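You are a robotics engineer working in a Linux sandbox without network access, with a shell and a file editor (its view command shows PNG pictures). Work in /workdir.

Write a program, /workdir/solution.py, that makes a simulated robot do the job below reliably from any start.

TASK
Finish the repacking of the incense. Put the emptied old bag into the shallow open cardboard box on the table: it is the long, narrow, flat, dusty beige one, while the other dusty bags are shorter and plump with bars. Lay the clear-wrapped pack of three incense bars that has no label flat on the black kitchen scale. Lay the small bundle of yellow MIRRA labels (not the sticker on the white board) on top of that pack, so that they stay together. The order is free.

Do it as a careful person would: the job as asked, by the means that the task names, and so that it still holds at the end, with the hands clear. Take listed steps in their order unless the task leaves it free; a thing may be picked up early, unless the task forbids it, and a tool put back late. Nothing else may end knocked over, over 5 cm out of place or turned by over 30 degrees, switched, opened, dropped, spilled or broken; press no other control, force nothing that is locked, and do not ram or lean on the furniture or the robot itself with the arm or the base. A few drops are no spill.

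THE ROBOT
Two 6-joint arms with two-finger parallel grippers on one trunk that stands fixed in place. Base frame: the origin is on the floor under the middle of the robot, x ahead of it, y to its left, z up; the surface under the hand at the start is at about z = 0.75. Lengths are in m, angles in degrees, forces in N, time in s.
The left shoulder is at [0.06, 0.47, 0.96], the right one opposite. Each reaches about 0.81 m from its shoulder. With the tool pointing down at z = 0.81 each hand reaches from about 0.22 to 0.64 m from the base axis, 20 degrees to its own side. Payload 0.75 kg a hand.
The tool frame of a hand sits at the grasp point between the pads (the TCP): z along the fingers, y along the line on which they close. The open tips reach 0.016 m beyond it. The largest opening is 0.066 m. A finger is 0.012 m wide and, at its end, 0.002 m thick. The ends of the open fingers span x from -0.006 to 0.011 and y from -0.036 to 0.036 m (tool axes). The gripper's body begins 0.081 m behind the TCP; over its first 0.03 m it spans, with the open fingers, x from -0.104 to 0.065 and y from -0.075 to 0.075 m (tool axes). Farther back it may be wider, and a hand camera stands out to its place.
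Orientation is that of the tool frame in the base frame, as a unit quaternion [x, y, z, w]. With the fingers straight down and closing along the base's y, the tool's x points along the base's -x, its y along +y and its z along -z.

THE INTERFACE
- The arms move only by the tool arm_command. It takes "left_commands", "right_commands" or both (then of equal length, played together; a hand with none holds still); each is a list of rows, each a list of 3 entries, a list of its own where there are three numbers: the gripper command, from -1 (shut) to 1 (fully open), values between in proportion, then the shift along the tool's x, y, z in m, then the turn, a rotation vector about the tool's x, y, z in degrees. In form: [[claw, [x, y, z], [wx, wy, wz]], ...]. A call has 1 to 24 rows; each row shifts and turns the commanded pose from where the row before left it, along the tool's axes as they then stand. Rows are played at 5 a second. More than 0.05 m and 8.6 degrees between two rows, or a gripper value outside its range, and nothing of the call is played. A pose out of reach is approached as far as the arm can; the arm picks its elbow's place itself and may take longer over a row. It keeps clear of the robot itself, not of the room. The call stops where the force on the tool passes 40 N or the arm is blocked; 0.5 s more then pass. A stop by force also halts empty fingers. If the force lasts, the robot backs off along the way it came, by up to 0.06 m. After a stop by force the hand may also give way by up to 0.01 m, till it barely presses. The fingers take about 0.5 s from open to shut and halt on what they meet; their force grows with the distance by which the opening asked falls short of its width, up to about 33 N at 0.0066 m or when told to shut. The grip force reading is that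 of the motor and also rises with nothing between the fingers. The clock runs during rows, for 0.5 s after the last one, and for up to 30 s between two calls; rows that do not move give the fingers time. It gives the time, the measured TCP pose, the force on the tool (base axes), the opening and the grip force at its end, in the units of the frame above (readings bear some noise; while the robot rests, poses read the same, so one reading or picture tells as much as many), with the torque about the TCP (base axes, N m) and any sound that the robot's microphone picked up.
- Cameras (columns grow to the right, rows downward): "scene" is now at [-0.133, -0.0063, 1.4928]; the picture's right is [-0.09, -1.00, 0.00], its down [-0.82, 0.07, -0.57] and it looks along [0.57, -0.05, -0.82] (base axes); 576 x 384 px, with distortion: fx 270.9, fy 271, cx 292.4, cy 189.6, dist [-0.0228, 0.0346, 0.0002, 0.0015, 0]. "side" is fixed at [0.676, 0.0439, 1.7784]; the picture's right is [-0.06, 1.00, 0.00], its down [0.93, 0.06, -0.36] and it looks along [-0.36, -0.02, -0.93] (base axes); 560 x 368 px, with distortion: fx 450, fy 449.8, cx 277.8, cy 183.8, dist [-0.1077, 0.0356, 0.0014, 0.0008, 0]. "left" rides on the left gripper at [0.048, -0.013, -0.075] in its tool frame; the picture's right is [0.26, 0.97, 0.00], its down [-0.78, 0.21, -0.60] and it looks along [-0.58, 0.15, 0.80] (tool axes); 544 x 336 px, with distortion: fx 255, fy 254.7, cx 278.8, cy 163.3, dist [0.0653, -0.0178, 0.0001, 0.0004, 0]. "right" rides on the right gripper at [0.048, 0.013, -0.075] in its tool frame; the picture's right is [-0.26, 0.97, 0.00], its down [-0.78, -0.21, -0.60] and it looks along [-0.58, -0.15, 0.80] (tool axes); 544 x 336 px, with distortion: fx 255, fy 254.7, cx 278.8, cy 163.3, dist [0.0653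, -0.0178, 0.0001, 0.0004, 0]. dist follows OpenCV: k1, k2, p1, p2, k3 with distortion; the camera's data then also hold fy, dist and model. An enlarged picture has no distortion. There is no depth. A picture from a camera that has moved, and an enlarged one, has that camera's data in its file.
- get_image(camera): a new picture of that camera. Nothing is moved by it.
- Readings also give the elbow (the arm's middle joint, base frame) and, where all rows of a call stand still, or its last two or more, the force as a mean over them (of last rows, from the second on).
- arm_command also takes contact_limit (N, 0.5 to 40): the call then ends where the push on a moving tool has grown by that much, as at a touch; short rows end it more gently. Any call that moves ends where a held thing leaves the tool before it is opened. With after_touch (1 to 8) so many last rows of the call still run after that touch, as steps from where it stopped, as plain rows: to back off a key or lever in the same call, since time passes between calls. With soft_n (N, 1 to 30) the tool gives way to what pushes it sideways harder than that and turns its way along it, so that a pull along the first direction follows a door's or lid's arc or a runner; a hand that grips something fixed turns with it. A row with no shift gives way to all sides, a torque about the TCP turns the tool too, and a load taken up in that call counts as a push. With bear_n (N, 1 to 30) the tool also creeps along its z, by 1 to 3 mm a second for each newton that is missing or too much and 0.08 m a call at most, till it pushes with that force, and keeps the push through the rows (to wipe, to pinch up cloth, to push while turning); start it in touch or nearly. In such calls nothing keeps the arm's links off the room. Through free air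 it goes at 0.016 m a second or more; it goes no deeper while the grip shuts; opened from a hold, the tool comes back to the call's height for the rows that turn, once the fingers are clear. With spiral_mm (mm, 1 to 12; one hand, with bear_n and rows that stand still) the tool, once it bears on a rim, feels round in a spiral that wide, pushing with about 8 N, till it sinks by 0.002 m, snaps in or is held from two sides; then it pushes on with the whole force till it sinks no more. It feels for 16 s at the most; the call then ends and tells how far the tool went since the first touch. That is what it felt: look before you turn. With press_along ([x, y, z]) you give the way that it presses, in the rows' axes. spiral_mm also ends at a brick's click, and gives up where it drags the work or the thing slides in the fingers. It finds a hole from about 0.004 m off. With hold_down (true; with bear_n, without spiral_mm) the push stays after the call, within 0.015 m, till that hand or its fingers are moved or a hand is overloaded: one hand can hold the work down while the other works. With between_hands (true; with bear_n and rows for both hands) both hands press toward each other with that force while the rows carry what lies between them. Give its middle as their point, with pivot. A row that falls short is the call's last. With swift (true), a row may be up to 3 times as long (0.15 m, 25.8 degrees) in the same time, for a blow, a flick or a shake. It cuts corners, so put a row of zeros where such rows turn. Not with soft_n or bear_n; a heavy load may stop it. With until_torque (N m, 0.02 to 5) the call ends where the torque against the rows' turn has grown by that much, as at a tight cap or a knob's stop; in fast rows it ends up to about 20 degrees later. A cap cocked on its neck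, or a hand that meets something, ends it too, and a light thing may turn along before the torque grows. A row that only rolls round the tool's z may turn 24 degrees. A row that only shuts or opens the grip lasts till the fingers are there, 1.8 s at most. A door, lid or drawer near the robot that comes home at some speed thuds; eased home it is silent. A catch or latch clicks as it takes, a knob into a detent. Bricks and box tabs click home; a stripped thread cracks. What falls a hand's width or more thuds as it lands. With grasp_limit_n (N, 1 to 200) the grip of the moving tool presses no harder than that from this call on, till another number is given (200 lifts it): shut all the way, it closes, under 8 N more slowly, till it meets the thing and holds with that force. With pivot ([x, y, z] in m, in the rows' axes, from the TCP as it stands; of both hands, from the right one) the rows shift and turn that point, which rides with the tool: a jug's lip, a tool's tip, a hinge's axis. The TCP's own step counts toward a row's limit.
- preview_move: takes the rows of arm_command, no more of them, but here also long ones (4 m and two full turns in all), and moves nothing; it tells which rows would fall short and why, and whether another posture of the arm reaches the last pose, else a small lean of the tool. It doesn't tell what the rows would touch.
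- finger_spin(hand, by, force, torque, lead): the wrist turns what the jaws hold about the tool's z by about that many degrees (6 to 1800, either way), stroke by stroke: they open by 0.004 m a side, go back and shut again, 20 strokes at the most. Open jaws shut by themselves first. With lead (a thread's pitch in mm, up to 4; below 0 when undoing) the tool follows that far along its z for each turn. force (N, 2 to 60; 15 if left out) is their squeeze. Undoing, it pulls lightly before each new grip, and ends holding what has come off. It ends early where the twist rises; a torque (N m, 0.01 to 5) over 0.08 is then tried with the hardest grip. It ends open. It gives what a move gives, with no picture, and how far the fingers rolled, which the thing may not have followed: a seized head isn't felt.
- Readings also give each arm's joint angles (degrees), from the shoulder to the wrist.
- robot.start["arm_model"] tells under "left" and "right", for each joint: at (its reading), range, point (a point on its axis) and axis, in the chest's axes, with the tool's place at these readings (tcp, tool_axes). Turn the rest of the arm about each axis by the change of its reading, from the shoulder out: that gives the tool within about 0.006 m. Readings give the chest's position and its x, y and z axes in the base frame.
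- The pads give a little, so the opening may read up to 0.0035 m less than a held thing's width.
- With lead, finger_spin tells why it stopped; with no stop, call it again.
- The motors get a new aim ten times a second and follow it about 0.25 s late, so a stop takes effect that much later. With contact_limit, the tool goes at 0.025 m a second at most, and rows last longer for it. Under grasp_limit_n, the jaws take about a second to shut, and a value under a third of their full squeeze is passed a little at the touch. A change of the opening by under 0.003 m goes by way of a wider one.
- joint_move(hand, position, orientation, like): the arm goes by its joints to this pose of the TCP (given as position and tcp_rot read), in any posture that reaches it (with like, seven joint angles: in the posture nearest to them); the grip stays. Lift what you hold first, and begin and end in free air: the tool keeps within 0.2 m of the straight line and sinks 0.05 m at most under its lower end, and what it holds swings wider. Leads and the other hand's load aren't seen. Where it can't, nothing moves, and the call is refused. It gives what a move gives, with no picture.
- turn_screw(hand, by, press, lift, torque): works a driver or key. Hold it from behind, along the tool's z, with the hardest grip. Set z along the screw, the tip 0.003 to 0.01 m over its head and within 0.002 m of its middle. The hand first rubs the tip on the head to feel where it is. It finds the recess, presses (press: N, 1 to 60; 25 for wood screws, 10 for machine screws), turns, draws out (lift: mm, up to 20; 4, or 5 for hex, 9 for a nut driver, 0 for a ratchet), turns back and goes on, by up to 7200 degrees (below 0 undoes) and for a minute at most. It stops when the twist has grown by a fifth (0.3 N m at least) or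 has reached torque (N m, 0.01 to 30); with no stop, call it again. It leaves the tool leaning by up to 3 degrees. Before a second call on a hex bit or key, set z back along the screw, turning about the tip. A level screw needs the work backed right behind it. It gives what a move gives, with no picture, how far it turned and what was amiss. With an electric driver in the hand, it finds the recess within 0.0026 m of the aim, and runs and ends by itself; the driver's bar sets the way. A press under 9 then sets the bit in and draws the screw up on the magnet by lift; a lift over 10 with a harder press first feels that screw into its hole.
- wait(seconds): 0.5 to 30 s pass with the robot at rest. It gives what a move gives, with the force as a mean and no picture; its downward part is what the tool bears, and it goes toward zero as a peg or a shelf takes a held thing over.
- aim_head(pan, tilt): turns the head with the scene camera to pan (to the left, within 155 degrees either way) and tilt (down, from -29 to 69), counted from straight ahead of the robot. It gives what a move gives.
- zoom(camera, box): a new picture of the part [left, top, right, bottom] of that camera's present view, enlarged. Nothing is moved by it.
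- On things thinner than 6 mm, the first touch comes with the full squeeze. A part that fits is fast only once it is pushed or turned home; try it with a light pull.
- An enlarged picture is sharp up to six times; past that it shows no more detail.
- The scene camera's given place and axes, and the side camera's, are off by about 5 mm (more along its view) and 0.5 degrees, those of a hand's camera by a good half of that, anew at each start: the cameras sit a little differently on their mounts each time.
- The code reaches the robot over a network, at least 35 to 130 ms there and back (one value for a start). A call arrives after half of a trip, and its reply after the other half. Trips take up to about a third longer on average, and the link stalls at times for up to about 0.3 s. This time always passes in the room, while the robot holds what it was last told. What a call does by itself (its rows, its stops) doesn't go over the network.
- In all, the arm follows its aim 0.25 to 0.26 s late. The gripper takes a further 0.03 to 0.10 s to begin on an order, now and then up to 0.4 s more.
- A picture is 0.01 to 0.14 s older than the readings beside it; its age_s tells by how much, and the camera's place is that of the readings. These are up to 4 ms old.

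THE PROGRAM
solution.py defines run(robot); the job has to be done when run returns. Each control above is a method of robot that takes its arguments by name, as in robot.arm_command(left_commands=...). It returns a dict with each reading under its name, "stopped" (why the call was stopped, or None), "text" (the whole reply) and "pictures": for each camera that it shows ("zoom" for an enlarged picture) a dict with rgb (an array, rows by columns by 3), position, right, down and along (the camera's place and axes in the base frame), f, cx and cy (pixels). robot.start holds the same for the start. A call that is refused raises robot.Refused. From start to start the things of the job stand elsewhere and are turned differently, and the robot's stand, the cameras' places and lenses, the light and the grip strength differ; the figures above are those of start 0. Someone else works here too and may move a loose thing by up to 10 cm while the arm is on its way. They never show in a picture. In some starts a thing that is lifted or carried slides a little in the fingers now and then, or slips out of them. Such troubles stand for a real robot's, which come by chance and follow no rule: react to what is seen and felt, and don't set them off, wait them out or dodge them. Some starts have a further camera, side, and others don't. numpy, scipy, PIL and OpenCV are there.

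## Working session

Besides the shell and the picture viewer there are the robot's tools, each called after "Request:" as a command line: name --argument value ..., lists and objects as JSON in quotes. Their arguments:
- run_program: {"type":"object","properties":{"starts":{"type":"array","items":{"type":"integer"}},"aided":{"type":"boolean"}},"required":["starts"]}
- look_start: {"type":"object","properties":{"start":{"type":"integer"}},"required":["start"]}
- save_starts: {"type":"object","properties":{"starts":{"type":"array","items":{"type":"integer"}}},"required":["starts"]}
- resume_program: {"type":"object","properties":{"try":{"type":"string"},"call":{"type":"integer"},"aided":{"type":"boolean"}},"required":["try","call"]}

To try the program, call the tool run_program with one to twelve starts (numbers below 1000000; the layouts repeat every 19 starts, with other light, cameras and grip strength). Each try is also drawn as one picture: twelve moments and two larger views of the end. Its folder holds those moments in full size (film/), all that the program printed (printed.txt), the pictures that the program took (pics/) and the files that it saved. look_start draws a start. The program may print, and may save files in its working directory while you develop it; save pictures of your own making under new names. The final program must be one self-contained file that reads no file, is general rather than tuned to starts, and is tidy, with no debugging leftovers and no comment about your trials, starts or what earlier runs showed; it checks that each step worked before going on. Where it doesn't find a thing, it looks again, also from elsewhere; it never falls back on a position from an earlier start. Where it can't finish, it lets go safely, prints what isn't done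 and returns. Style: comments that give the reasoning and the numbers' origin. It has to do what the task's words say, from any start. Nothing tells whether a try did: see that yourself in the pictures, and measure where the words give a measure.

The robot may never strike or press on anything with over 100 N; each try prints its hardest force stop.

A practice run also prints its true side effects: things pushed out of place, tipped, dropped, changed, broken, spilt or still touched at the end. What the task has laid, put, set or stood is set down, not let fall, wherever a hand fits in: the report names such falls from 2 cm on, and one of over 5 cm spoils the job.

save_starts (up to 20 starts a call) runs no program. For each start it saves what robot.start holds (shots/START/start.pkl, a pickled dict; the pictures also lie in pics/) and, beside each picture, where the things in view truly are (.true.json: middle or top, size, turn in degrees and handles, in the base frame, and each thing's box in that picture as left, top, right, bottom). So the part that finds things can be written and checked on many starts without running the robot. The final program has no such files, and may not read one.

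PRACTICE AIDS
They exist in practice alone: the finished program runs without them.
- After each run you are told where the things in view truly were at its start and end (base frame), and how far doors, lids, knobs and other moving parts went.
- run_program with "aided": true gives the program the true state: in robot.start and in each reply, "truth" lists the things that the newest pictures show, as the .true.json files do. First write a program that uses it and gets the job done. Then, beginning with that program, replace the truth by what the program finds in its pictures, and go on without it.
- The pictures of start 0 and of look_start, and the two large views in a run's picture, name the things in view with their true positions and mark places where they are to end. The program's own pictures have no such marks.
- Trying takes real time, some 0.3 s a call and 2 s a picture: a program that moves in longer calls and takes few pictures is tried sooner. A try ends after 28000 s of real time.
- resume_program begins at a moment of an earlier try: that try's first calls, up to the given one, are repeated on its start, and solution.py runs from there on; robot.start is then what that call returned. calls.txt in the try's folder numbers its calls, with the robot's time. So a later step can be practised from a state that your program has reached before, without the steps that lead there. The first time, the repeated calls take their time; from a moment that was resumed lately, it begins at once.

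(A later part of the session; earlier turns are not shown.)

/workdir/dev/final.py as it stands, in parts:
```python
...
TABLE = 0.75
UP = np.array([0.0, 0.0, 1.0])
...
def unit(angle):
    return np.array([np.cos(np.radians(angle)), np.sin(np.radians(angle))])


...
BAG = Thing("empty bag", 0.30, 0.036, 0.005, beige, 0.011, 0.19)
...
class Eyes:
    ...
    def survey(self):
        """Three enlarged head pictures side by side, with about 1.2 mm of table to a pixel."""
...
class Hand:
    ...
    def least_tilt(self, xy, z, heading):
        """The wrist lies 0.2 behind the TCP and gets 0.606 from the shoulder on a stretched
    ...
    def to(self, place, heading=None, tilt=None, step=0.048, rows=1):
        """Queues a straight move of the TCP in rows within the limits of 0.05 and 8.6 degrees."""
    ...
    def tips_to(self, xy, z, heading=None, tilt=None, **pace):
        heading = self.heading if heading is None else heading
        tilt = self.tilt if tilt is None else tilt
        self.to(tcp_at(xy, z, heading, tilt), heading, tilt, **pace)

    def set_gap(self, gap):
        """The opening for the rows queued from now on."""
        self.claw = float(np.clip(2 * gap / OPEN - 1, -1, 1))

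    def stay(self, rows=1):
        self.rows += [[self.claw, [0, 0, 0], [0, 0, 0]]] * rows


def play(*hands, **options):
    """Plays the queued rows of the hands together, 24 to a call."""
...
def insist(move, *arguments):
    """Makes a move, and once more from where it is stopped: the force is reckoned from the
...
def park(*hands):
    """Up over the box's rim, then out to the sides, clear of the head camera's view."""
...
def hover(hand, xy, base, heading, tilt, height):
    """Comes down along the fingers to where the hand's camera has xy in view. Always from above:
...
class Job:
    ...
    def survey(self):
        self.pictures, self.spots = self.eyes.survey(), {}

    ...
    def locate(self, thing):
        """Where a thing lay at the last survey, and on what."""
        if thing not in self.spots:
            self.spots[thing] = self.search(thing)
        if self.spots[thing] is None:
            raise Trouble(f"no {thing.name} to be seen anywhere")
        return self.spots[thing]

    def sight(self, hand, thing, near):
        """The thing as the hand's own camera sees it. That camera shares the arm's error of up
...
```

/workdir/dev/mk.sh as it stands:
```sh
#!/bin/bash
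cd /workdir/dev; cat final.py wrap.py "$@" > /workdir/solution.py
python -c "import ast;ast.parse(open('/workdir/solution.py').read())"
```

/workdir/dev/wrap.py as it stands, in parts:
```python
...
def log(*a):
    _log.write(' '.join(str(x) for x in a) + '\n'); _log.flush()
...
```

View /workdir/dev/sheet.png

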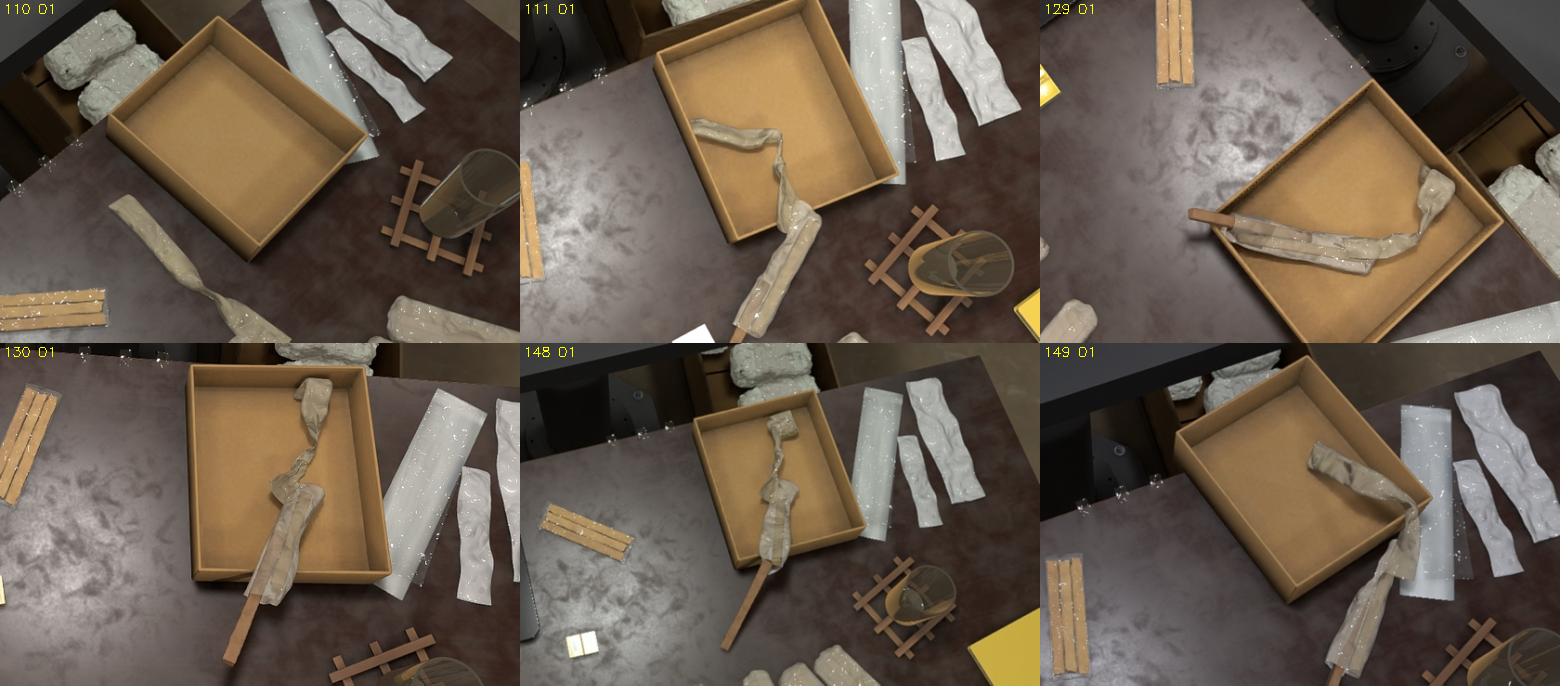

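View /workdir/runs/039_start149/film.png

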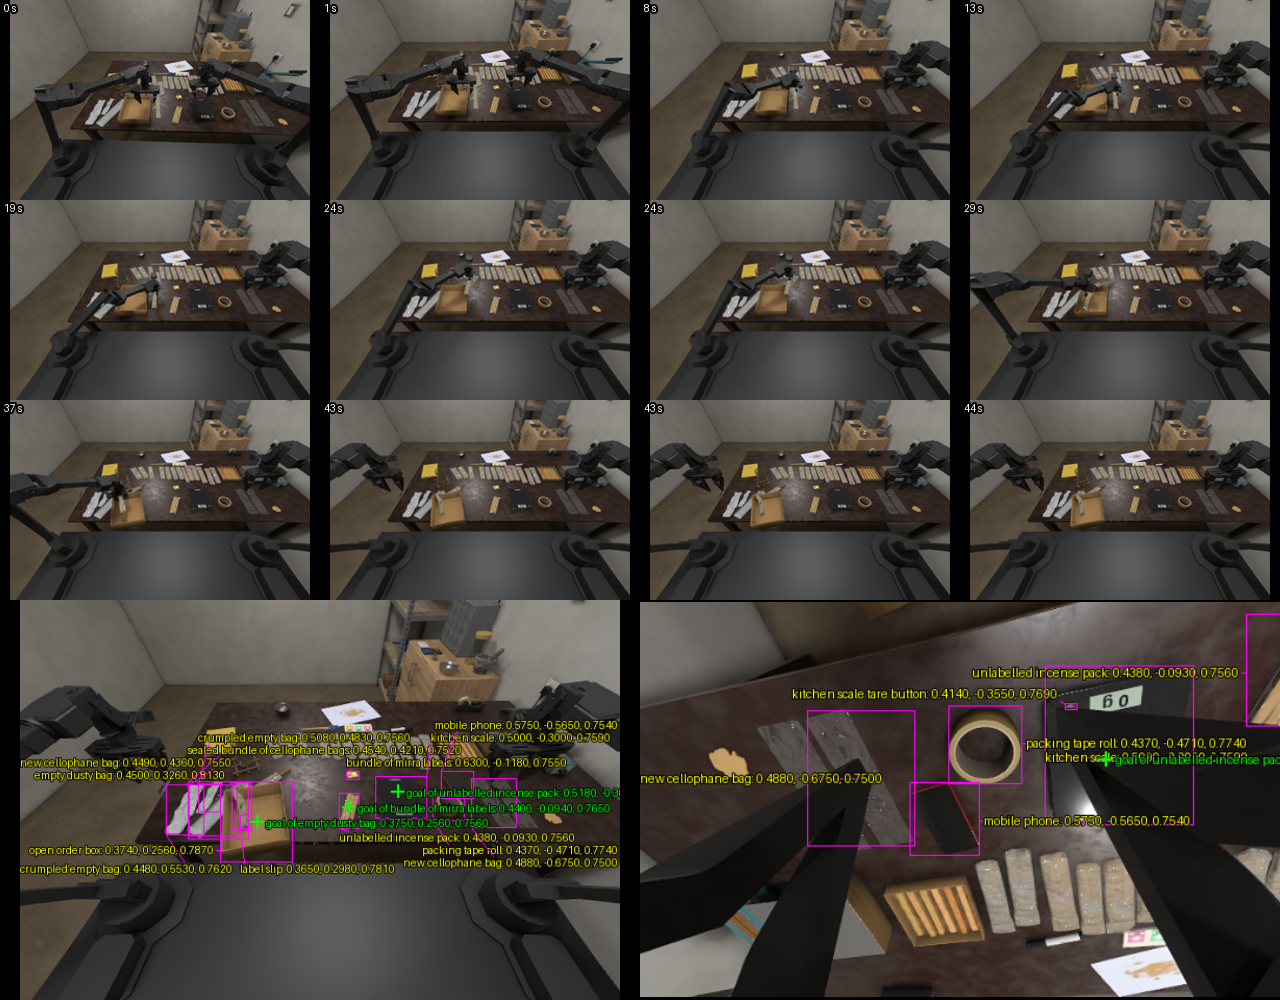

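```bash
cd /workdir/dev; ls -lt | head -50; ls /workdir/runs | sed 's/_start.*//' | uniq -c | tr '\n' ';'; echo; tail -30 ../runs/039_start111/log.txt | cut -c1-150
```

```text
total 8368
-rw-r--r-- 1 agent agent 1495397 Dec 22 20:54 sheet.png
-rw-r--r-- 1 agent agent    1653 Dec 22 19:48 var.py
-rw-r--r-- 1 agent agent   35467 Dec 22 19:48 final.py
-rw-r--r-- 1 agent agent     934 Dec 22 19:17 x4.py
-rw-r--r-- 1 agent agent   34376 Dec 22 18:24 final_v2.py
-rw-r--r-- 1 agent agent     417 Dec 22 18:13 x3.py
-rw-r--r-- 1 agent agent    1146 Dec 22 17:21 x2.py
-rw-r--r-- 1 agent agent  688391 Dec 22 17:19 s1.png
-rw-r--r-- 1 agent agent    1185 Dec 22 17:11 x1.py
-rw-r--r-- 1 agent agent     472 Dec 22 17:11 xlib.py
-rw-r--r-- 1 agent agent    2717 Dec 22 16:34 wrap.py
-rw-r--r-- 1 agent agent     765 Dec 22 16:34 t10.py
-rw-r--r-- 1 agent agent    1473 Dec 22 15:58 ends.py
-rwxr-xr-x 1 agent agent     148 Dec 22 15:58 mk.sh
-rw-r--r-- 1 agent agent   33464 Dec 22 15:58 final_v1.py
-rw-r--r-- 1 agent agent    1818 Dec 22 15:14 t9.py
-rw-r--r-- 1 agent agent    1061 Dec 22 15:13 t8.py
-rw-r--r-- 1 agent agent     547 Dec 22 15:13 pp.py
-rw-r--r-- 1 agent agent     617 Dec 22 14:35 t7.py
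-rw-r--r-- 1 agent agent     987 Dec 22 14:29 t6.py
-rw-r--r-- 1 agent agent  405752 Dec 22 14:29 s2.png
-rw-r--r-- 1 agent agent    1158 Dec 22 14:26 t5.py
-rw-r--r-- 1 agent agent    5786 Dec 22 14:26 see.py
-rw-r--r-- 1 agent agent    1575 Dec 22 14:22 t4.py
-rw-r--r-- 1 agent agent     675 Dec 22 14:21 t3.py
-rw-r--r-- 1 agent agent    1438 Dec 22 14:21 t2.py
-rw-r--r-- 1 agent agent     964 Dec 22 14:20 t1.py
-rw-r--r-- 1 agent agent     515 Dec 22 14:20 feat.py
-rw-r--r-- 1 agent agent     393 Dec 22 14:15 mos.py
-rw-r--r-- 1 agent agent    1552 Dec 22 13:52 fake.py
-rw-r--r-- 1 agent agent   12364 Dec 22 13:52 m4.py
-rwxr-xr-x 1 agent agent     191 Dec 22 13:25 keep.sh
-rw-r--r-- 1 agent agent   12185 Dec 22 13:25 m3.py
-rw-r--r-- 1 agent agent   12495 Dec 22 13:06 m2.py
-rw-r--r-- 1 agent agent     889 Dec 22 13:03 show.py
-rw-r--r-- 1 agent agent   13153 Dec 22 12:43 m1.py
-rw-r--r-- 1 agent agent    1099 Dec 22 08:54 ortho.py
-rw-r--r-- 1 agent agent    1748 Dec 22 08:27 e7.py
-rw-r--r-- 1 agent agent    3221 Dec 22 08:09 e6.py
-rw-r--r-- 1 agent agent    4573 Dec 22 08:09 lib0.py
-rw-r--r-- 1 agent agent    2840 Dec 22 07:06 e5.py
-rw-r--r-- 1 agent agent     556 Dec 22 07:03 brief.py
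-rw-r--r-- 1 agent agent    3815 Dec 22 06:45 e4.py
-rw-r--r-- 1 agent agent    1906 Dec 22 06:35 e3.py
-rw-r--r-- 1 agent agent     184 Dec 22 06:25 last.sh
-rw-r--r-- 1 agent agent     937 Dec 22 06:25 e2.py
-rw-r--r-- 1 agent agent    1742 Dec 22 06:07 e1.py
-rw-r--r-- 1 agent agent     665 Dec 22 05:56 sheet.py
-rw-r--r-- 1 agent agent  298582 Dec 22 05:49 m18.png
      1 002;      1 003;      1 004;      1 005;      4 006;     12 007;      9 008;      8 010;      1 011;     12 013;     12 014;     12 015;      1 016;      1 017;      1 018;     12 019;      2 020;      4 021;     12 022;      1 023;      1 024;      9 025;      1 026;      8 027;      1 028;      8 029;      1 030;      1 031;      1 032;      8 033;      1 034;      1 035;      1 036;      1 037;      8 038;      6 039;
l t=41.7 p=[0.4783 0.2074 0.7892] err=[ 5.1 -2.7  7.8] h=-25 a=35 F=[-2.3, 1.5, 5.3] gap=0.0015 
l t=42.7 p=[0.4783 0.2071 0.785 ] err=[ 5.1 -3.   8.6] h=-25 a=35 F=[-2.2, 0.8, 4.0] gap=0.0015 
l t=43.5 p=[0.4775 0.2073 0.7797] err=[ 4.3 -2.8  8.3] h=-25 a=35 F=[-3.6, 3.1, 5.4] gap=0.0015 
l t=44.5 p=[0.4772 0.207  0.7754] err=[ 4.  -3.1  9. ] h=-25 a=35 F=[-7.3, 3.9, 8.8] gap=0.0015 
l t=45.4 p=[0.4778 0.2062 0.7735] err=[ 4.6 -3.9 12.1] h=-25 a=35 F=[-8.4, 6.9, 12.9] gap=0.0015 
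l t=46.2 p=[0.4797 0.2043 0.7729] err=[ 6.5 -5.8 16.5] h=-25 a=35 F=[-9.3, 7.9, 15.2] gap=0.0015 
   borne at 3.5
l t=48.7 p=[0.4719 0.2082 0.8084] err=[ -1.3  -1.9 -10.5] h=-25 a=35 F=[7.9, -5.1, -9.3] gap=0.0179 
   see box n=3 [0.4561 0.218 ] 2 0.750 0.51
   stretch 0.18
   see empty bag n=3 None 0.10
r t=60.2 p=[ 0.2985 -0.2547  1.0397] err=[-1.5 -4.7 -0.3] h=0 a=0 F=[-7.9, -7.7, -4.3] gap=0.0659 
r t=62.4 p=[ 0.3012 -0.0026  1.0395] err=[ 1.2 -2.6 -0.5] h=0 a=0 F=[-10.2, -19.9, -9.1] gap=0.0659 
   see empty bag n=1 None 0.10
   see empty bag n=1 [0.4525 0.2962] 71 0.750 0.24
l t=69.0 p=[0.4593 0.3071 0.8779] err=[ 1.7 -4.  10. ] h=71 a=12 F=[2.1, -1.9, 5.6] gap=0.0658 
   sight empty bag None 0.00 0.00 0.00
l t=70.3 p=[0.4668 0.3221 0.8072] err=[ 3.6 -6.4  9.3] h=71 a=12 F=[2.8, -1.5, 5.5] gap=0.0551 
   sight empty bag None 0.00 0.00 0.00
l t=72.2 p=[0.4668 0.3268 0.7748] err=[ 7.2 -6.7 15.9] h=71 a=12 F=[-11.4, 4.0, 17.7] gap=0.0546 
l t=73.0 p=[0.467  0.3268 0.774 ] err=[ 7.4 -6.7 20.1] h=71 a=12 F=[-14.5, 4.2, 24.4] gap=0.0545 
   borne at 6.1
l t=74.1 p=[0.4616 0.3301 0.776 ] err=[ 2.  -3.4 -3. ] h=71 a=12 F=[1.4, -1.9, -3.3] gap=0.055 
l t=78.4 p=[0.4593 0.3317 0.7772] err=[-0.3 -1.8 -4.8] h=71 a=12 F=[5.1, -3.1, -2.8] gap=0.0095 
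l t=79.2 p=[0.4592 0.3314 0.777 ] err=[-0.4 -2.1 -5. ] h=71 a=12 F=[0.8, -0.7, -5.0] gap=0.0 
PRINT Trouble in putting the empty bag into the box: the fingers closed to 0.0000, which is not the thing's width
l t=80.9 p=[0.4563 0.3334 0.8151] err=[ -3.3  -0.1 -11.9] h=71 a=12 F=[-2.3, 0.8, -9.5] gap=0.0161 
   see box n=3 [0.438  0.2479] -2 0.750 0.46
   stretch 0.209
PRINT All three steps are done.
```

```bash
cd /workdir/dev; cat xlib.py; for f in x1.py x2.py x3.py x4.py; do echo "#### $f"; cat $f; done 2>/dev/null | cut -c1-200 | head -150
```

```text
def truth(robot, eyes, P):
    r = zoom_at(robot, 'scene', eyes.head, P, 700)
    T = {t['name']: t for t in r['truth']}
    for n in ('empty dusty bag', 'dusty pino bag'):
        if n in T: log('    ', n, T[n]['centre'], T[n]['corners'])
    return T
def closeup(robot, cam, P, f):
    pic = robot.get_image(camera=cam)['pictures'][cam]
    return zoom_at(robot, cam, pic, P, f)
def safe(*hands):
    try: play(*hands)
    except Trouble as t: log('STOP', str(t)[:90])
#### x1.py

def run(robot):
    job = Job(robot); L, R = job.left, job.right
    park(L, R); job.survey()
    bag = job.locate(BAG)
    T = truth(robot, job.eyes, [*bag.xy, 0.75])
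    c = np.array(T['empty dusty bag']['centre'][:2]); hook = c + [0.094, -0.013]
    hover(L, hook - [0.03, 0], TABLE, 0, L.least_tilt(hook - [0.03, 0], 0.78, 0), 0.035)
    closeup(robot, 'left', [*hook, 0.756], 700)
    L.to(L.aim + 0.06 * UP)
    grip, err = job.pinch_bag(bag, 0.02)
    L.tips_to(grip, 0.80, L.heading, L.tilt); safe(L)
    L.tips_to(grip - [0.10, 0.01], 0.83, L.heading, L.tilt, step=0.03); safe(L)
    T = truth(robot, job.eyes, [*grip, 0.78])
    cs = np.array(T['dusty pino bag']['corners']); near = cs[np.argsort(cs[:, 0])[:2]]; h = near[near[:, 1].argmax()]
    log('hook', h)
    for heading, tilt, d, z in ((70, 35, 0.035, 0.0), (50, 45, 0.035, -0.03)):
        R.tips_to(h[:2] - (d + 0.08) * unit(heading), 0.92, heading, tilt)
        R.tips_to(h[:2] - (d + 0.02) * unit(heading), max(h[2] + z + 0.01, 0.785), heading, tilt); safe(R)
        closeup(robot, 'right', h, 900)
    if 'side' in robot.start['pictures']: closeup(robot, 'side', h, 2600)
    closeup(robot, 'scene', h, 1600)
#### x2.py

def run(robot):
    L, R = Hand(robot, 'left'), Hand(robot, 'right'); L.claw = R.claw = -1.0
    class E: head = robot.get_image(camera='scene')['pictures']['scene']
    def go(hand, d, step=0.01):
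        n = int(np.ceil(np.linalg.norm(d) / step))
        for _ in range(n):
            hand.rows.append([-1.0, (hand.aim_axes.T @ np.array(d) / n).tolist(), [0, 0, 0]])
        hand.aim = hand.aim + d
    def state(tag):
        r = robot.wait(seconds=0.5)
        log(tag, 'R', r['right_position'], r['right_contact_force'], r['right_finger_gap'], 'L', r['left_position'], r['left_contact_force'], r['left_finger_gap'])
    state('start')
    truth(robot, E, [0.45, 0.05, 0.76])
    go(R, [0.02, -0.07, 0.09], 0.03); safe(R); state('up')
    d = np.array([-0.75, -0.4, 0.53])
    for k in range(7):
        go(R, 0.015 * d, 0.005); safe(R); state(f'pull{k}')
        for w in ([0, 0.03, 0.025], [0, -0.06, -0.04], [0, 0.03, 0.015]):
            if k >= 3: go(R, w, 0.02)
        if k >= 3:
            safe(R); state('wiggled'); truth(robot, E, [0.42, 0.03, 0.78])
    robot.wait(seconds=5); state('held'); truth(robot, E, [0.42, 0.03, 0.78])
#### x3.py

def run(robot):
    L = Hand(robot, 'left'); L.claw = -1
    log(robot.start['text'][:900].replace('\n', ' | '))
    log(robot.start['arm_model']['left'] if 'arm_model' in robot.start else '')
    L.tips_to(np.array([0.476, 0.237]), 0.815, -34, 18, step=0.028)
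    log(robot.preview_move(left_commands=L.rows)['text'][:700])
    r = robot.arm_command(left_commands=L.rows); log(r['text'][:900].replace('\n', ' | '))
#### x4.py

def run(robot):
    L = Hand(robot, 'left'); L.set_gap(0.054)
    def go(tag, **k):
        r = robot.arm_command(left_commands=L.rows, **k); L.rows = []
        log(tag, r['time'], r['left_position'], (1000*(np.array(r['left_position'])-L.aim)).round(0), r['left_contact_force'], r['left_finger_gap'], r['left_grasp_force'], (r['stopped'] or '')[:80])
        _read(L, r)
        if r['stopped']: L.rebase()
    L.aim = L.aim - 0.0163 * UP
    L.to(L.aim + 0.018 * UP); go('ease')
    for g in (0.005, 0.001):
        L.set_gap(g); L.stay(2); go('gap %.3f' % g)
    L.to(L.aim + 0.045 * UP, rows=2); go('up')
    for k in range(3):
        L.to(L.aim + 0.04 * UP, rows=2); go('up')
    head = robot.get_image(camera='scene')['pictures']['scene']
    zoom_at(robot, 'scene', head, [0.58, 0.11, 0.82], 900)
    for k in range(2):
        L.to(L.aim + np.array([-0.01, 0.03, 0]), rows=2); go('side')
    robot.get_image(camera='left')
```

```bash
cd /workdir/runs; ls 039_start111 039_start111/film; cat 039_start111/printed.txt | head; grep -rl "out of place" --include=*.txt . | head; cat 039_start111/calls.txt | sed -n '1,12p' | cut -c1-200
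```

```text
039_start111:
calls.txt
end.pkl
film
film.png
log.txt
pics
printed.txt
solution.py

039_start111/film:
00_0s.png
01_8s.png
02_13s.png
03_24s.png
04_29s.png
05_40s.png
06_45s.png
07_60s.png
08_69s.png
09_79s.png
10_84s.png
11_89s.png
Trouble in putting the empty bag into the box: stopped in row 2 (left hand): the force on the tool passed its limit at 40 N (the readings are from after the stop); the commanded pose is now the measured one
Trouble in putting the empty bag into the box: the fingers closed to 0.0000, which is not the thing's width
All three steps are done.
1 1.1 s aim_head
2 1.3 s get_image
3 3.6 s arm_command
4 3.7 s zoom
5 3.9 s zoom
6 4.0 s zoom
7 7.6 s arm_command
8 7.8 s get_image
9 8.9 s arm_command
10 9.2 s get_image
11 10.7 s arm_command
12 11.6 s arm_command
```

View /workdir/runs/039_start111/film.png

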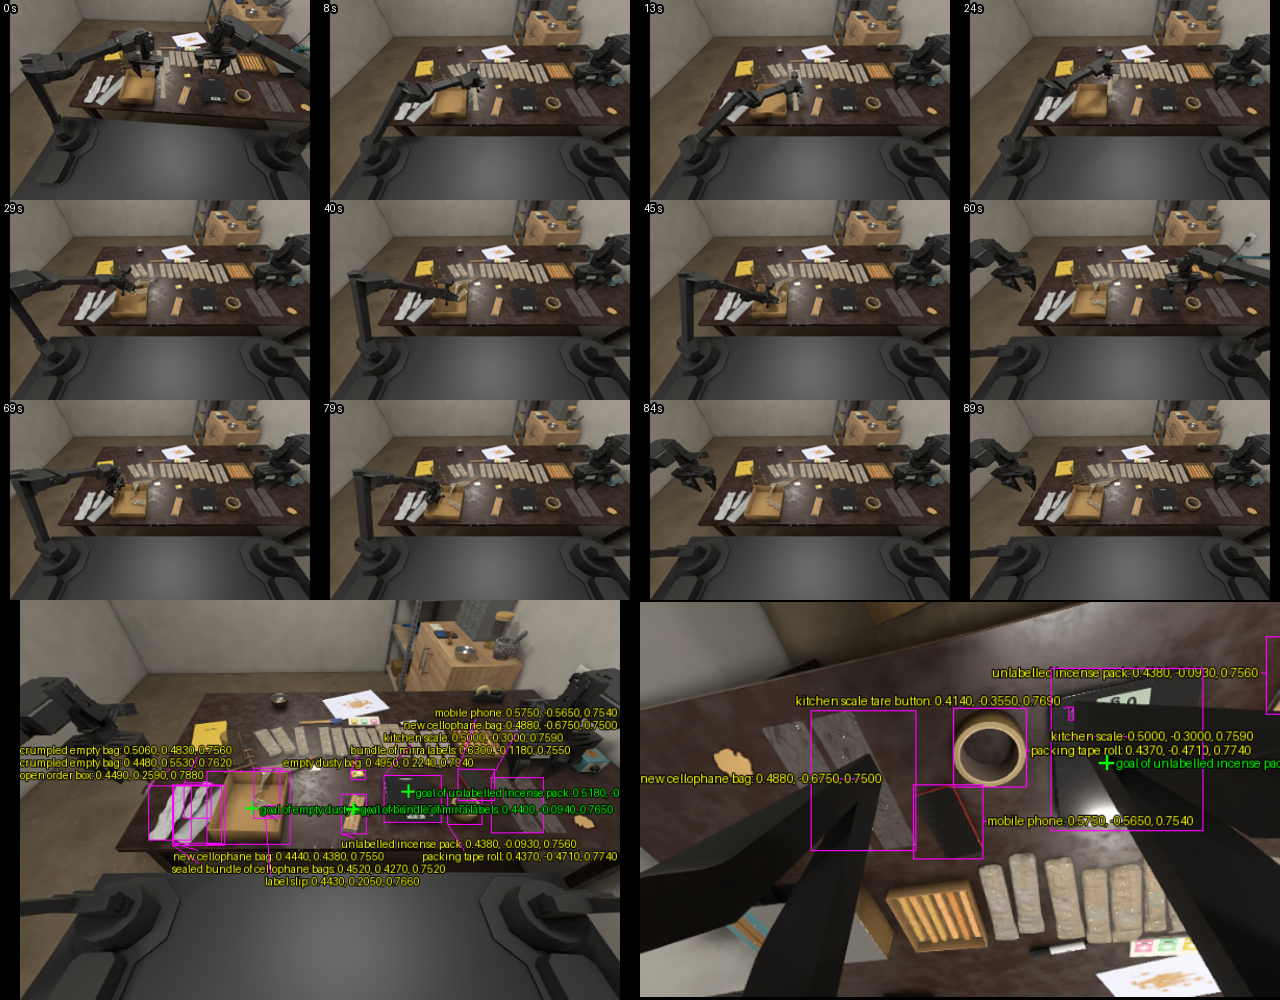

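View /workdir/dev/s1.png

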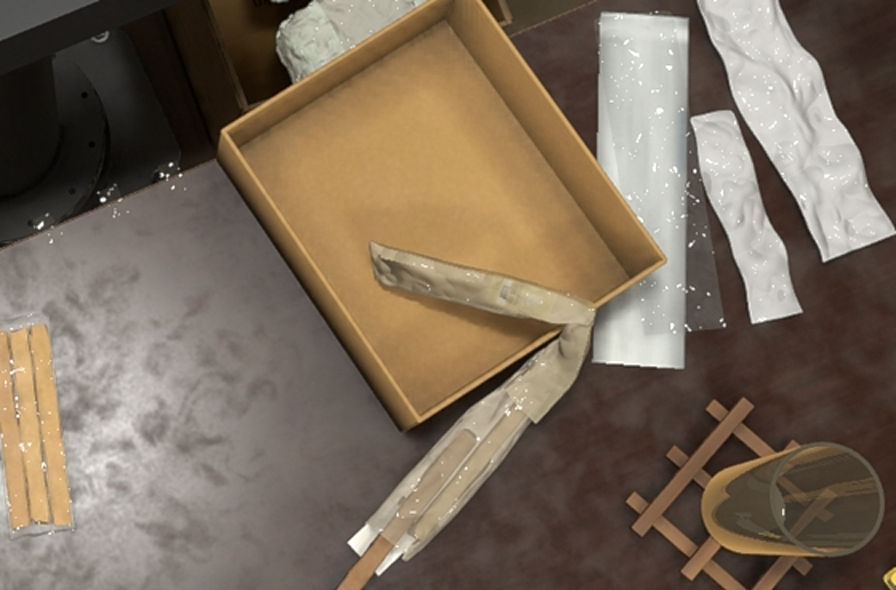

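```bash
cd /workdir/dev; ls -d ../runs/02[346]_* ../runs/00[2-5]_* ../runs/011_* ../runs/01[678]_*; for f in e4.py e5.py e7.py; do echo "#### $f"; cat $f; done | cut -c1-220; cat ../runs/024_*/log.txt | cut -c1-200 | tail -45
```

```text
../runs/002_start0
../runs/003_start0
../runs/004_start0
../runs/005_start0
../runs/011_start51
../runs/016_start111
../runs/017_start111
../runs/018_start111
../runs/023_start101
../runs/024_start24
../runs/026_start123
#### e4.py
def run(robot):
    L=Arm(robot,'left');Rr=Arm(robot,'right')
    both(robot,L,Rr,[0.30,0.45,1.08],rot(0),[0.30,-0.45,1.08],rot(0),9)
    sc,tr=survey(robot);sd=robot.start['pictures']['side']
    lab=T(tr,'bundle of mirra labels')['centre']
    V={(0.626,-0.117):'side',(0.561,-0.073):'fwd',(0.545,-0.071):'jerk',(0.46,0.035):'pinch2',(0.622,-0.085):'pinch2',(0.544,-0.059):'drag2',(0.457,-0.076):'push2',
       (0.617,0.122):'spread',(0.59,-0.117):'jerkup',(0.584,-0.116):'spread',(0.638,-0.105):'drag2',(0.63,-0.118):'jerkside'}[tuple(lab[:2])]
    print(V)
    c=np.array(T(tr,'empty dusty bag')['centre']);c[2]=0.75
    hook=c+[0.116,0.009,0]
    def look(tag,h='left'):
        print(tag)
        r=zoom_at(robot,'scene',sc,hook-[0.05,0,0],3);rep(r,['empty dusty bag','dusty pino bag'])
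        r=zoom_at(robot,'side',sd,hook,2.5);rep(r,['dusty pino bag','open order box']);robot.get_image(camera=h)
    def rad(h,p):
        d=np.array(p)-SH[h];return np.degrees(np.arctan2(d[1],d[0]))
    if V in('side','fwd','jerk','jerkup','jerkside'):
        g=c+([-0.10,-0.011,0] if V=='jerk' else [0.06,0.0,0]);hd=0
        a=need_tilt('left',g,hd);R=rot(hd,a);print(V,a)
        L.grip=0.48
        tcp=tcp_for(g,R)
        L.go(tcp+[0,-0.005,0.11],R,step=0.05,turn=8)
        land(L,tcp);robot.get_image(camera='left')
        L.cp;L.go(L.cp+[0,0,0.008],n=1)
        L.jaw(-1,2);look('shut')
        L.go(L.cp+[0,0,0.03],n=1)
        if V=='side':
            L.go(L.cp+[0,0.022,0.0],n=2);look('side')
            L.go(L.cp+[0,0.0,0.05],n=2);L.go(L.cp+[0,0.05,0.02],n=3);look('up')
        if V=='fwd':
            L.go(L.cp+[0.03,0.01,0.0],rot(hd,a+8),n=3);look('fwd')
            L.go(L.cp+[0,0.05,0.0],n=3);look('side')
        if V=='jerk':
            L.go(L.cp+[0.03,0,0.0],n=2);look('slack')
            L.go(L.cp+[-0.15,0,0.0],n=1,swift=True);look('jerk')
        if V=='jerkup':
            L.go(L.cp+[0,0.02,0.145],n=1,swift=True);look('jerk')
        if V=='jerkside':
            L.go(L.cp+[-0.145,-0.01,0.02],n=1,swift=True);look('jerk')
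    elif V=='spread':
        g=hook+[0.018,0.006,0];hd=0
        a=need_tilt('left',g+[0,-0.03,0],hd,0.592);R=rot(hd,a);print(V,a)
        R=Ro.from_rotvec([-5,0,0],degrees=True).as_matrix()@R
        L.grip=-1
        tcp=tcp_for(g,R)
        L.go(tcp+[0,0,0.11],R,step=0.05,turn=8)
        land(L,tcp,0.012);look('pin')
        for k in range(2):
            rows=[]
            for i in range(3):
                L.grip+=0.3;rows+=L.rows(L.cp-R[:,1]*0.3*0.033/2,R,n=1)
            L.send(rows,'spread');look('spread')
        L.go(L.cp+[0,0,0.11],n=3)
        L.go([0.35,0.40,1.0],rot(-10,10),step=0.05);look('end')
    else:
        gl=c+([0.135,-0.028,0.013] if V!='push2' else [0.08,-0.036,0.0]);gr=c+[-0.115,-0.009,0]
        hl=rad('left',gl);hr=rad('right',gr)
        al=need_tilt('left',gl+([0.045,0,0] if V=='push2' else 0),hl,0.592);ar=need_tilt('right',gr,hr);print(hl,al,hr,ar)
        Rl=rot(hl,al);RR=rot(hr,ar);pl=tcp_for(gl,Rl);pr=tcp_for(gr,RR)
        L.grip=-1;Rr.grip=0.2 if V=='pinch2' else -1
        both(robot,L,Rr,pl+[0,0,0.11],Rl,pr+[0,0,0.11],RR,14);look('hover','right')
        land(L,pl,0.008 if V!='push2' else 0.002);land(Rr,pr,0.01);look('pinned');robot.get_image(camera='right')
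        if V=='push2':
            L.go(L.cp+[0.058,0.006,0.008],n=5);look('pushed')
            L.go(L.cp+[-0.02,0,0.12],n=3)
            Rr.go(Rr.cp+[-0.04,0,0],n=3);look('pull','right')
        else:
            if V=='pinch2':
                Rr.jaw(-1,2);Rr.go(Rr.cp+[0,0,0.04],n=1);look('pinched','right')
            Rr.go(Rr.cp+[-0.04,-0.005,0],n=4);look('pull','right')
            Rr.go(Rr.cp+[-0.04,-0.005,0],n=4);look('pull','right')
            L.go(L.cp+[0,0,0.12],n=3)
            Rr.go(Rr.cp+[-0.03,0,0],n=3);look('pull','right')
#### e5.py
def rad(h,p):
    d=np.array(p)-SH[h];return np.degrees(np.arctan2(d[1],d[0]))
def pinch(A,p,g=-1,**kw):
    rows=A.rows(p+[0,0,0.012],A.cR,step=0.05)+A.rows(p-[0,0,0.013],A.cR,n=2)+A.rows(A.cp,A.cR,n=1)+A.rows(p+[0,0,0.004],A.cR,n=1)
    A.send(rows,'land');print('   nominal z',p[2].round(4),'got',A.p[2])
    A.jaw(g,1,**kw)
def run(robot):
    L=Arm(robot,'left');Rr=Arm(robot,'right')
    sc=robot.start['pictures']['scene'];sd=robot.start['pictures']['side'];tr=robot.start
    lab=T(tr,'bundle of mirra labels')['centre']
    V={(0.626,-0.117):'Ax',(0.561,-0.073):'Aup',(0.545,-0.071):'P1',(0.622,-0.085):'P2',(0.544,-0.059):'P3',(0.457,-0.076):'S8',
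       (0.59,-0.117):'S4',(0.626,-0.227):'S14',(0.619,-0.182):'Afwd'}[tuple(lab[:2])]
    print(V)
    c=np.array(T(tr,'empty dusty bag')['centre']);c[2]=0.75
    hook=c+[0.10,-0.01,0]
    def look(tag,h='left'):
        print(tag)
        r=zoom_at(robot,'scene',sc,hook-[0.05,0,0],3);rep(r,['empty dusty bag','dusty pino bag'])
        r=zoom_at(robot,'side',sd,hook,2.5);rep(r,['dusty pino bag','open order box']);robot.get_image(camera=h)
    gr=c+[-0.128,-0.012,0];hr=40
    ar=need_tilt('right',gr,hr,0.59);RR=rot(hr,ar);pr=tcp_for(gr,RR);print('right',ar)
    L.grip=-1;Rr.grip=0.75
    both(robot,L,Rr,[0.50,0.27,0.97],rot(-30,20),pr+[0,0,0.06],RR,9)
    pinch(Rr,pr);look('pinched','right')
    if V[0]=='A':
        Rr.go(Rr.cp+[0,0,0.035],n=1)
        Rr.go(Rr.cp+[-0.14,-0.01,0],n=4)
        r=zoom_at(robot,'side',sd,hook-[0.05,0,0],2.5);rep(r);t=T(r,'dusty pino bag')
        cs=np.array(t['corners']);o=np.argsort(cs[:,0]);ne=cs[o[:2]].mean(0);fe=cs[o[2:]].mean(0);d=(fe-ne)/np.linalg.norm(fe-ne)
        gl=ne+0.085*d;gl[2]=0.75;hl=np.degrees(np.arctan2(d[1],d[0]))-15
        al=need_tilt('left',gl,hl,0.594);Rl=rot(hl,al);pl=tcp_for(gl,Rl);print('left',gl,hl,al)
        L.grip=1;L.go(pl+[0,0,0.08],Rl,step=0.05,turn=8);pinch(L,pl);look('held')
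        D={'Ax':[[-0.02,0,0]]*4,'Aup':[[0.03,0.03,0.07],[-0.01,0.02,0.03],[-0.01,0.02,0.03],[-0.01,0.02,0.03]],'Afwd':[[0.04,0.01,0.0],[0.04,0.01,0.0],[-0.06,0.03,0.0],[-0.06,0.03,0]]}[V]
    else:
        D=[[-0.025,0,0]]*5
        if V[0]=='S':
            gl=c+[0.072,0.005,0];hl=-20;L.grip=0.6
        else:
            gl=c+{'P1':[0.135,-0.028,0.013],'P2':[0.088,-0.028,0],'P3':[0.112,-0.036,0.0]}[V];hl=rad('left',gl);L.grip=0.2 if V=='P3' else -1
        al=need_tilt('left',gl,hl,0.592);Rl=rot(hl,al);pl=tcp_for(gl,Rl);print('left',gl,hl,al)
        L.go(pl+[0,0,0.09],Rl,step=0.05,turn=8)
        if V=='P1':land(L,pl,0.022)
        elif V=='P2':land(L,pl,0.012)
        elif V=='P3':pinch(L,pl)
        else:pinch(L,pl,int(V[1:])/33-1)
        look('held')
        Rr.go(Rr.cp+[0,0,0.03],n=1)
    for d in D:
        Rr.go(Rr.cp+d,step=0.015,tag='pull');L.take(Rr.r);print('    L',L.p,L.F,L.gap);look('pull')
#### e7.py
def ht(R):
    y=R[:,1];h=np.degrees(np.arctan2(-y[0],y[1]));d=np.array([np.cos(np.radians(h)),np.sin(np.radians(h)),0])
    return h,np.degrees(np.arctan2(R[:,2]@d,-R[2,2]))
def glide(A,p,h,a):
    h0,a0=ht(A.cR);p0=A.cp.copy();p=np.array(p,float)
    n=int(max(1,np.ceil(np.linalg.norm(p-p0)/0.045),np.ceil(np.hypot(h-h0,a-a0)/7.5)));rows=[]
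    for i in range(1,n+1):rows+=A.rows(p0+(p-p0)*i/n,rot(h0+(h-h0)*i/n,a0+(a-a0)*i/n),turn=8.5,step=0.049)
    r=A.send(rows,'glide')
    if r['stopped']:print(r['text']);raise SystemExit
def run(robot):
    L=Arm(robot,'left');Rr=Arm(robot,'right')
    sc=robot.get_image(camera='scene')['pictures']['scene']
    def look(tag,P):
        print(tag)
        r=zoom_at(robot,'scene',sc,P,5);rep(r,['empty dusty bag','dusty pino bag']);robot.get_image(camera='left');robot.get_image(camera='right')
    ne=np.array([0.457,-0.043,0.75]);d=np.array([0.087,-0.163,0]);d/=np.linalg.norm(d)
    gr=ne+0.16*d;hr=ang(-d);RR=rot(hr,40);pr=tcp_for(gr,RR)
    glide(Rr,pr+[0,0,0.12],25,0);glide(Rr,pr+[0,0,0.07],hr,40)
    pinch(Rr,pr)
    r=zoom_at(robot,'scene',sc,ne,5);rep(r);b=T(r,'empty dusty bag')
    cs=np.array(b['corners']);o=np.argsort(-cs[:,0]);fe=cs[o[:2]].mean(0);fe[2]=0.75;e=cs[o[0]]-cs[o[1]];e=np.array([e[1],-e[0],0]);e*=np.sign(e[0])/np.linalg.norm(e)
    gl=fe-0.016*e+0.006*np.array([-e[1],e[0],0]);hl=ang(e);al=max(35,need_tilt('left',gl,hl,0.59));Rl=rot(hl,al);pl=tcp_for(gl,Rl);print('left',gl,hl,al)
    L.grip=0.35
    glide(L,pl+[-0.02,0.03,0.08],hl,al);look('hover',ne)
    pinch(L,pl);look('held',ne)
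    L.go(L.cp+[0,0.0,0.03],n=1)
    for k in range(6):
        L.go(L.cp+np.array([0,0.7,0.7])*0.025,step=0.015,tag='pull');Rr.take(L.r);print('    R',Rr.p,Rr.F,Rr.gap);look('pull',ne)
up R [0.2615, -0.0254, 0.8657] [-3.2, -17.3, -0.3] 0.0017 L [0.5342, 0.0302, 0.7701] [23.3, -25.5, 1.6] 0.0294
r t=20.0 p=[ 0.2614 -0.0258  0.8655] err=[11.5  5.8 -8.1] h=40 a=6 F=[-2.4, -10.1, -4.1] gap=0.0017 stopped in row 4 (right hand): the force on the tool passed its limit at 40 N (the readings are from
STOP stopped in row 4 (right hand): the force on the tool passed its limit at 40 N (the reading
pull0 R [0.2617, -0.0257, 0.8657] [-2.4, -9.5, -4.3] 0.0017 L [0.5342, 0.0303, 0.7701] [18.4, -23.4, 1.3] 0.0296
r t=22.6 p=[ 0.2616 -0.0262  0.8655] err=[11.4  5.6 -8. ] h=40 a=6 F=[-3.4, -7.7, -4.3] gap=0.0017 stopped in row 4 (right hand): the force on the tool passed its limit at 40 N (the readings are from 
STOP stopped in row 4 (right hand): the force on the tool passed its limit at 40 N (the reading
pull1 R [0.2618, -0.0261, 0.8656] [-2.5, -7.1, -3.8] 0.0017 L [0.5341, 0.0304, 0.7701] [15.7, -16.0, 1.2] 0.0297
r t=25.1 p=[ 0.2619 -0.0265  0.8655] err=[11.6  5.7 -8. ] h=40 a=6 F=[-0.9, -7.7, -2.7] gap=0.0017 stopped in row 4 (right hand): the force on the tool passed its limit at 40 N (the readings are from 
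STOP stopped in row 4 (right hand): the force on the tool passed its limit at 40 N (the reading
pull2 R [0.2621, -0.0264, 0.8656] [-2.2, -8.1, -4.2] 0.0017 L [0.5341, 0.0305, 0.7701] [13.9, -15.1, 1.8] 0.0294
r t=27.6 p=[ 0.2616 -0.0281  0.8645] err=[10.9  4.4 -9. ] h=40 a=6 F=[-0.1, -1.8, -1.5] gap=0.0017 stopped in row 4 (right hand): the force on the tool passed its limit at 40 N (the readings are from 
STOP stopped in row 4 (right hand): the force on the tool passed its limit at 40 N (the reading
pull3 R [0.262, -0.028, 0.8646] [0.2, -3.7, -2.4] 0.0017 L [0.5341, 0.0306, 0.7701] [9.8, -10.3, 2.4] 0.0296
r t=29.7 p=[ 0.2624 -0.0277  0.8651] err=[0.8 0.4 0.6] h=40 a=6 F=[1.5, 2.6, -1.2] gap=0.0017 stopped in row 2 (right hand): the force on the tool passed its limit at 40 N (the readings are from after
STOP stopped in row 2 (right hand): the force on the tool passed its limit at 40 N (the reading
wiggled R [0.2627, -0.0277, 0.8651] [2.0, 3.1, -0.5] 0.0017 L [0.5341, 0.0307, 0.7701] [9.0, -11.1, 2.6] 0.0296
     empty dusty bag [0.37, 0.012, 0.808] [[0.5, 0.046, 0.752], [0.495, 0.076, 0.774], [0.249, -0.04, 0.842], [0.25, -0.057, 0.86]]
     dusty pino bag [0.554, 0.033, 0.758] [[0.652, 0.033, 0.769], [0.456, 0.046, 0.761], [0.457, 0.034, 0.76], [0.653, 0.016, 0.765]]
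r t=32.2 p=[ 0.2626 -0.0289  0.8644] err=[11.4  4.8 -8.7] h=40 a=6 F=[0.6, -2.1, -2.1] gap=0.0017 stopped in row 4 (right hand): the force on the tool passed its limit at 40 N (the readings are from a
STOP stopped in row 4 (right hand): the force on the tool passed its limit at 40 N (the reading
pull4 R [0.263, -0.0288, 0.8645] [-0.3, -3.2, -1.4] 0.0017 L [0.5339, 0.0308, 0.7701] [3.8, 2.6, -0.2] 0.0299
r t=34.3 p=[ 0.2634 -0.0286  0.8648] err=[0.8 0.3 0.4] h=40 a=6 F=[2.5, 4.3, 1.6] gap=0.0017 stopped in row 2 (right hand): the force on the tool passed its limit at 40 N (the readings are from after 
STOP stopped in row 2 (right hand): the force on the tool passed its limit at 40 N (the reading
wiggled R [0.2635, -0.0286, 0.8648] [1.7, 6.3, 0.2] 0.0017 L [0.5337, 0.0306, 0.7701] [-4.6, -15.1, -0.6] 0.0298
     empty dusty bag [0.37, 0.011, 0.807] [[0.499, 0.045, 0.751], [0.495, 0.075, 0.773], [0.25, -0.04, 0.842], [0.251, -0.058, 0.86]]
     dusty pino bag [0.554, 0.033, 0.758] [[0.648, 0.04, 0.767], [0.455, 0.045, 0.761], [0.457, 0.033, 0.76], [0.652, 0.021, 0.765]]
r t=36.8 p=[ 0.2633 -0.0292  0.8642] err=[11.1  5.4 -8.6] h=40 a=6 F=[0.2, 2.5, -0.6] gap=0.0017 stopped in row 4 (right hand): the force on the tool passed its limit at 40 N (the readings are from af
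STOP stopped in row 4 (right hand): the force on the tool passed its limit at 40 N (the reading
pull5 R [0.2636, -0.0292, 0.8642] [0.6, 1.6, -1.2] 0.0017 L [0.5335, 0.0305, 0.7701] [1.0, -1.9, 0.5] 0.0292
r t=38.9 p=[ 0.2648 -0.0271  0.8654] err=[1.5 2.1 1.2] h=40 a=6 F=[8.8, 19.0, 5.9] gap=0.0017 stopped in row 3 (right hand): the force on the tool passed its limit at 40 N (the readings are from after
STOP stopped in row 3 (right hand): the force on the tool passed its limit at 40 N (the reading
wiggled R [0.2648, -0.0274, 0.865] [6.1, 19.0, 3.5] 0.0017 L [0.5337, 0.031, 0.7701] [0.4, 0.7, 2.5] 0.0291
     empty dusty bag [0.371, 0.012, 0.807] [[0.499, 0.046, 0.752], [0.492, 0.078, 0.769], [0.251, -0.04, 0.842], [0.252, -0.057, 0.86]]
     dusty pino bag [0.553, 0.034, 0.759] [[0.646, 0.035, 0.77], [0.461, 0.05, 0.758], [0.457, 0.034, 0.761], [0.642, 0.018, 0.768]]
r t=41.3 p=[ 0.2644 -0.0289  0.8642] err=[10.9  4.2 -9.1] h=40 a=5 F=[-4.7, -11.1, -4.5] gap=0.0017 stopped in row 4 (right hand): the force on the tool passed its limit at 40 N (the readings are from
STOP stopped in row 4 (right hand): the force on the tool passed its limit at 40 N (the reading
pull6 R [0.2647, -0.0287, 0.8643] [-4.2, -12.0, -3.8] 0.0017 L [0.5338, 0.0313, 0.7701] [-0.7, 1.1, 1.2] 0.0292
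r t=43.4 p=[ 0.2651 -0.0278  0.865 ] err=[0.7 1.1 0.8] h=40 a=5 F=[-2.7, -0.2, -1.9] gap=0.0017 stopped in row 2 (right hand): the force on the tool passed its limit at 40 N (the readings are from aft
STOP stopped in row 2 (right hand): the force on the tool passed its limit at 40 N (the reading
wiggled R [0.2651, -0.0277, 0.865] [-0.7, 0.0, -1.3] 0.0017 L [0.534, 0.0315, 0.77] [20.7, -22.1, 1.6] 0.0292
     empty dusty bag [0.371, 0.011, 0.807] [[0.499, 0.047, 0.752], [0.491, 0.078, 0.77], [0.251, -0.04, 0.842], [0.253, -0.058, 0.86]]
     dusty pino bag [0.553, 0.034, 0.759] [[0.644, 0.036, 0.763], [0.461, 0.05, 0.758], [0.458, 0.034, 0.761], [0.641, 0.018, 0.768]]
held R [0.2654, -0.0277, 0.8651] [0.7, -1.3, -1.8] 0.0017 L [0.534, 0.0318, 0.7701] [14.5, -16.4, 2.4] 0.0295
     empty dusty bag [0.371, 0.012, 0.807] [[0.499, 0.048, 0.752], [0.491, 0.078, 0.77], [0.252, -0.04, 0.842], [0.253, -0.058, 0.86]]
     dusty pino bag [0.553, 0.034, 0.759] [[0.645, 0.039, 0.763], [0.461, 0.05, 0.758], [0.457, 0.034, 0.761], [0.647, 0.023, 0.765]]
```

```bash
cd /workdir/dev; cat > x5.py <<'EOF'

def settle(hand, z):
    """from above to the reading z"""
    hand.to(np.append(hand.aim[:2], z + 0.036), rows=2); hand.stay(1)
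    hand.to(np.append(hand.aim[:2], z - 0.004), rows=4); play(hand)
    for _ in range(5):
        if hand.place[2] < z + 0.0007: break
        hand.to(hand.aim - max(hand.place[2] - z, 0.0012) * UP); play(hand)
    hand.to(np.append(hand.aim[:2], hand.place[2] + 0.003))

def run(robot):
    k = int(os.getcwd().split('start')[-1])
    job = Job(robot); L, R = job.left, job.right
    park(L, R); job.survey()
    bag = job.locate(BAG)
    aimed = bag.xy + 0.035 * unit(bag.angle)
    tilt = max(12, L.least_tilt(aimed, TABLE + 0.03, bag.angle))
    hover(L, aimed, TABLE, bag.angle, tilt, 0.10)
    for close in (False, True):
        seen = job.sight(L, BAG, bag)
        aside = unit(seen.angle + 90); err = ((seen.xy - aimed) @ aside) * aside
        if not close:
            L.set_gap(0.054); L.tips_to(aimed + err, TABLE + 0.03, seen.angle, tilt); play(L)
    for i, s in enumerate((0, -0.06, -0.12)):
        v = (k // 19 + i) % 3
        h, sq = [(0.0, 10), (0.003, 10), (0.003, 4)][v]
        xy = aimed + err + s * unit(bag.angle)
        try:
            L.set_gap(0.054); L.tips_to(xy, TABLE + 0.06, seen.angle, tilt); L.tips_to(xy, TABLE + 0.03); play(L)
            insist(land, L, xy, TABLE); floor = L.place[2]
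            if h: settle(L, floor + h)
            L.set_gap(0.005); L.stay(2); play(L)
            L.set_gap(0); L.stay(); play(L, grasp_limit_n=sq)
            z0, g0 = L.place[2], L.gap; tag = f'RES {k} i={i} h={h} sq={sq} tilt={tilt} at={1000*(z0-floor):.1f} gap={g0}'
            L.to(L.aim + 0.055 * UP, step=0.012); play(L)
            log(tag, f'rose={1000*(L.place[2]-z0):.0f} gap={L.gap}')
            L.to(np.append(L.aim[:2], floor - 0.004), step=0.015); play(L)
        except Trouble as t:
            log('RES', k, i, h, sq, 'STOP', locals().get('tag'), str(t)[:70])
        for _ in range(4):
            try:
                L.set_gap(0.06); L.stay(3); play(L, grasp_limit_n=200)
                L.to(np.append(L.aim[:2], TABLE + 0.085), step=0.02); play(L); break
            except Trouble as t: log('RES   retreat stop')
        L.wary = False
EOF
./mk.sh x5.py
```

```text
(no output)
```

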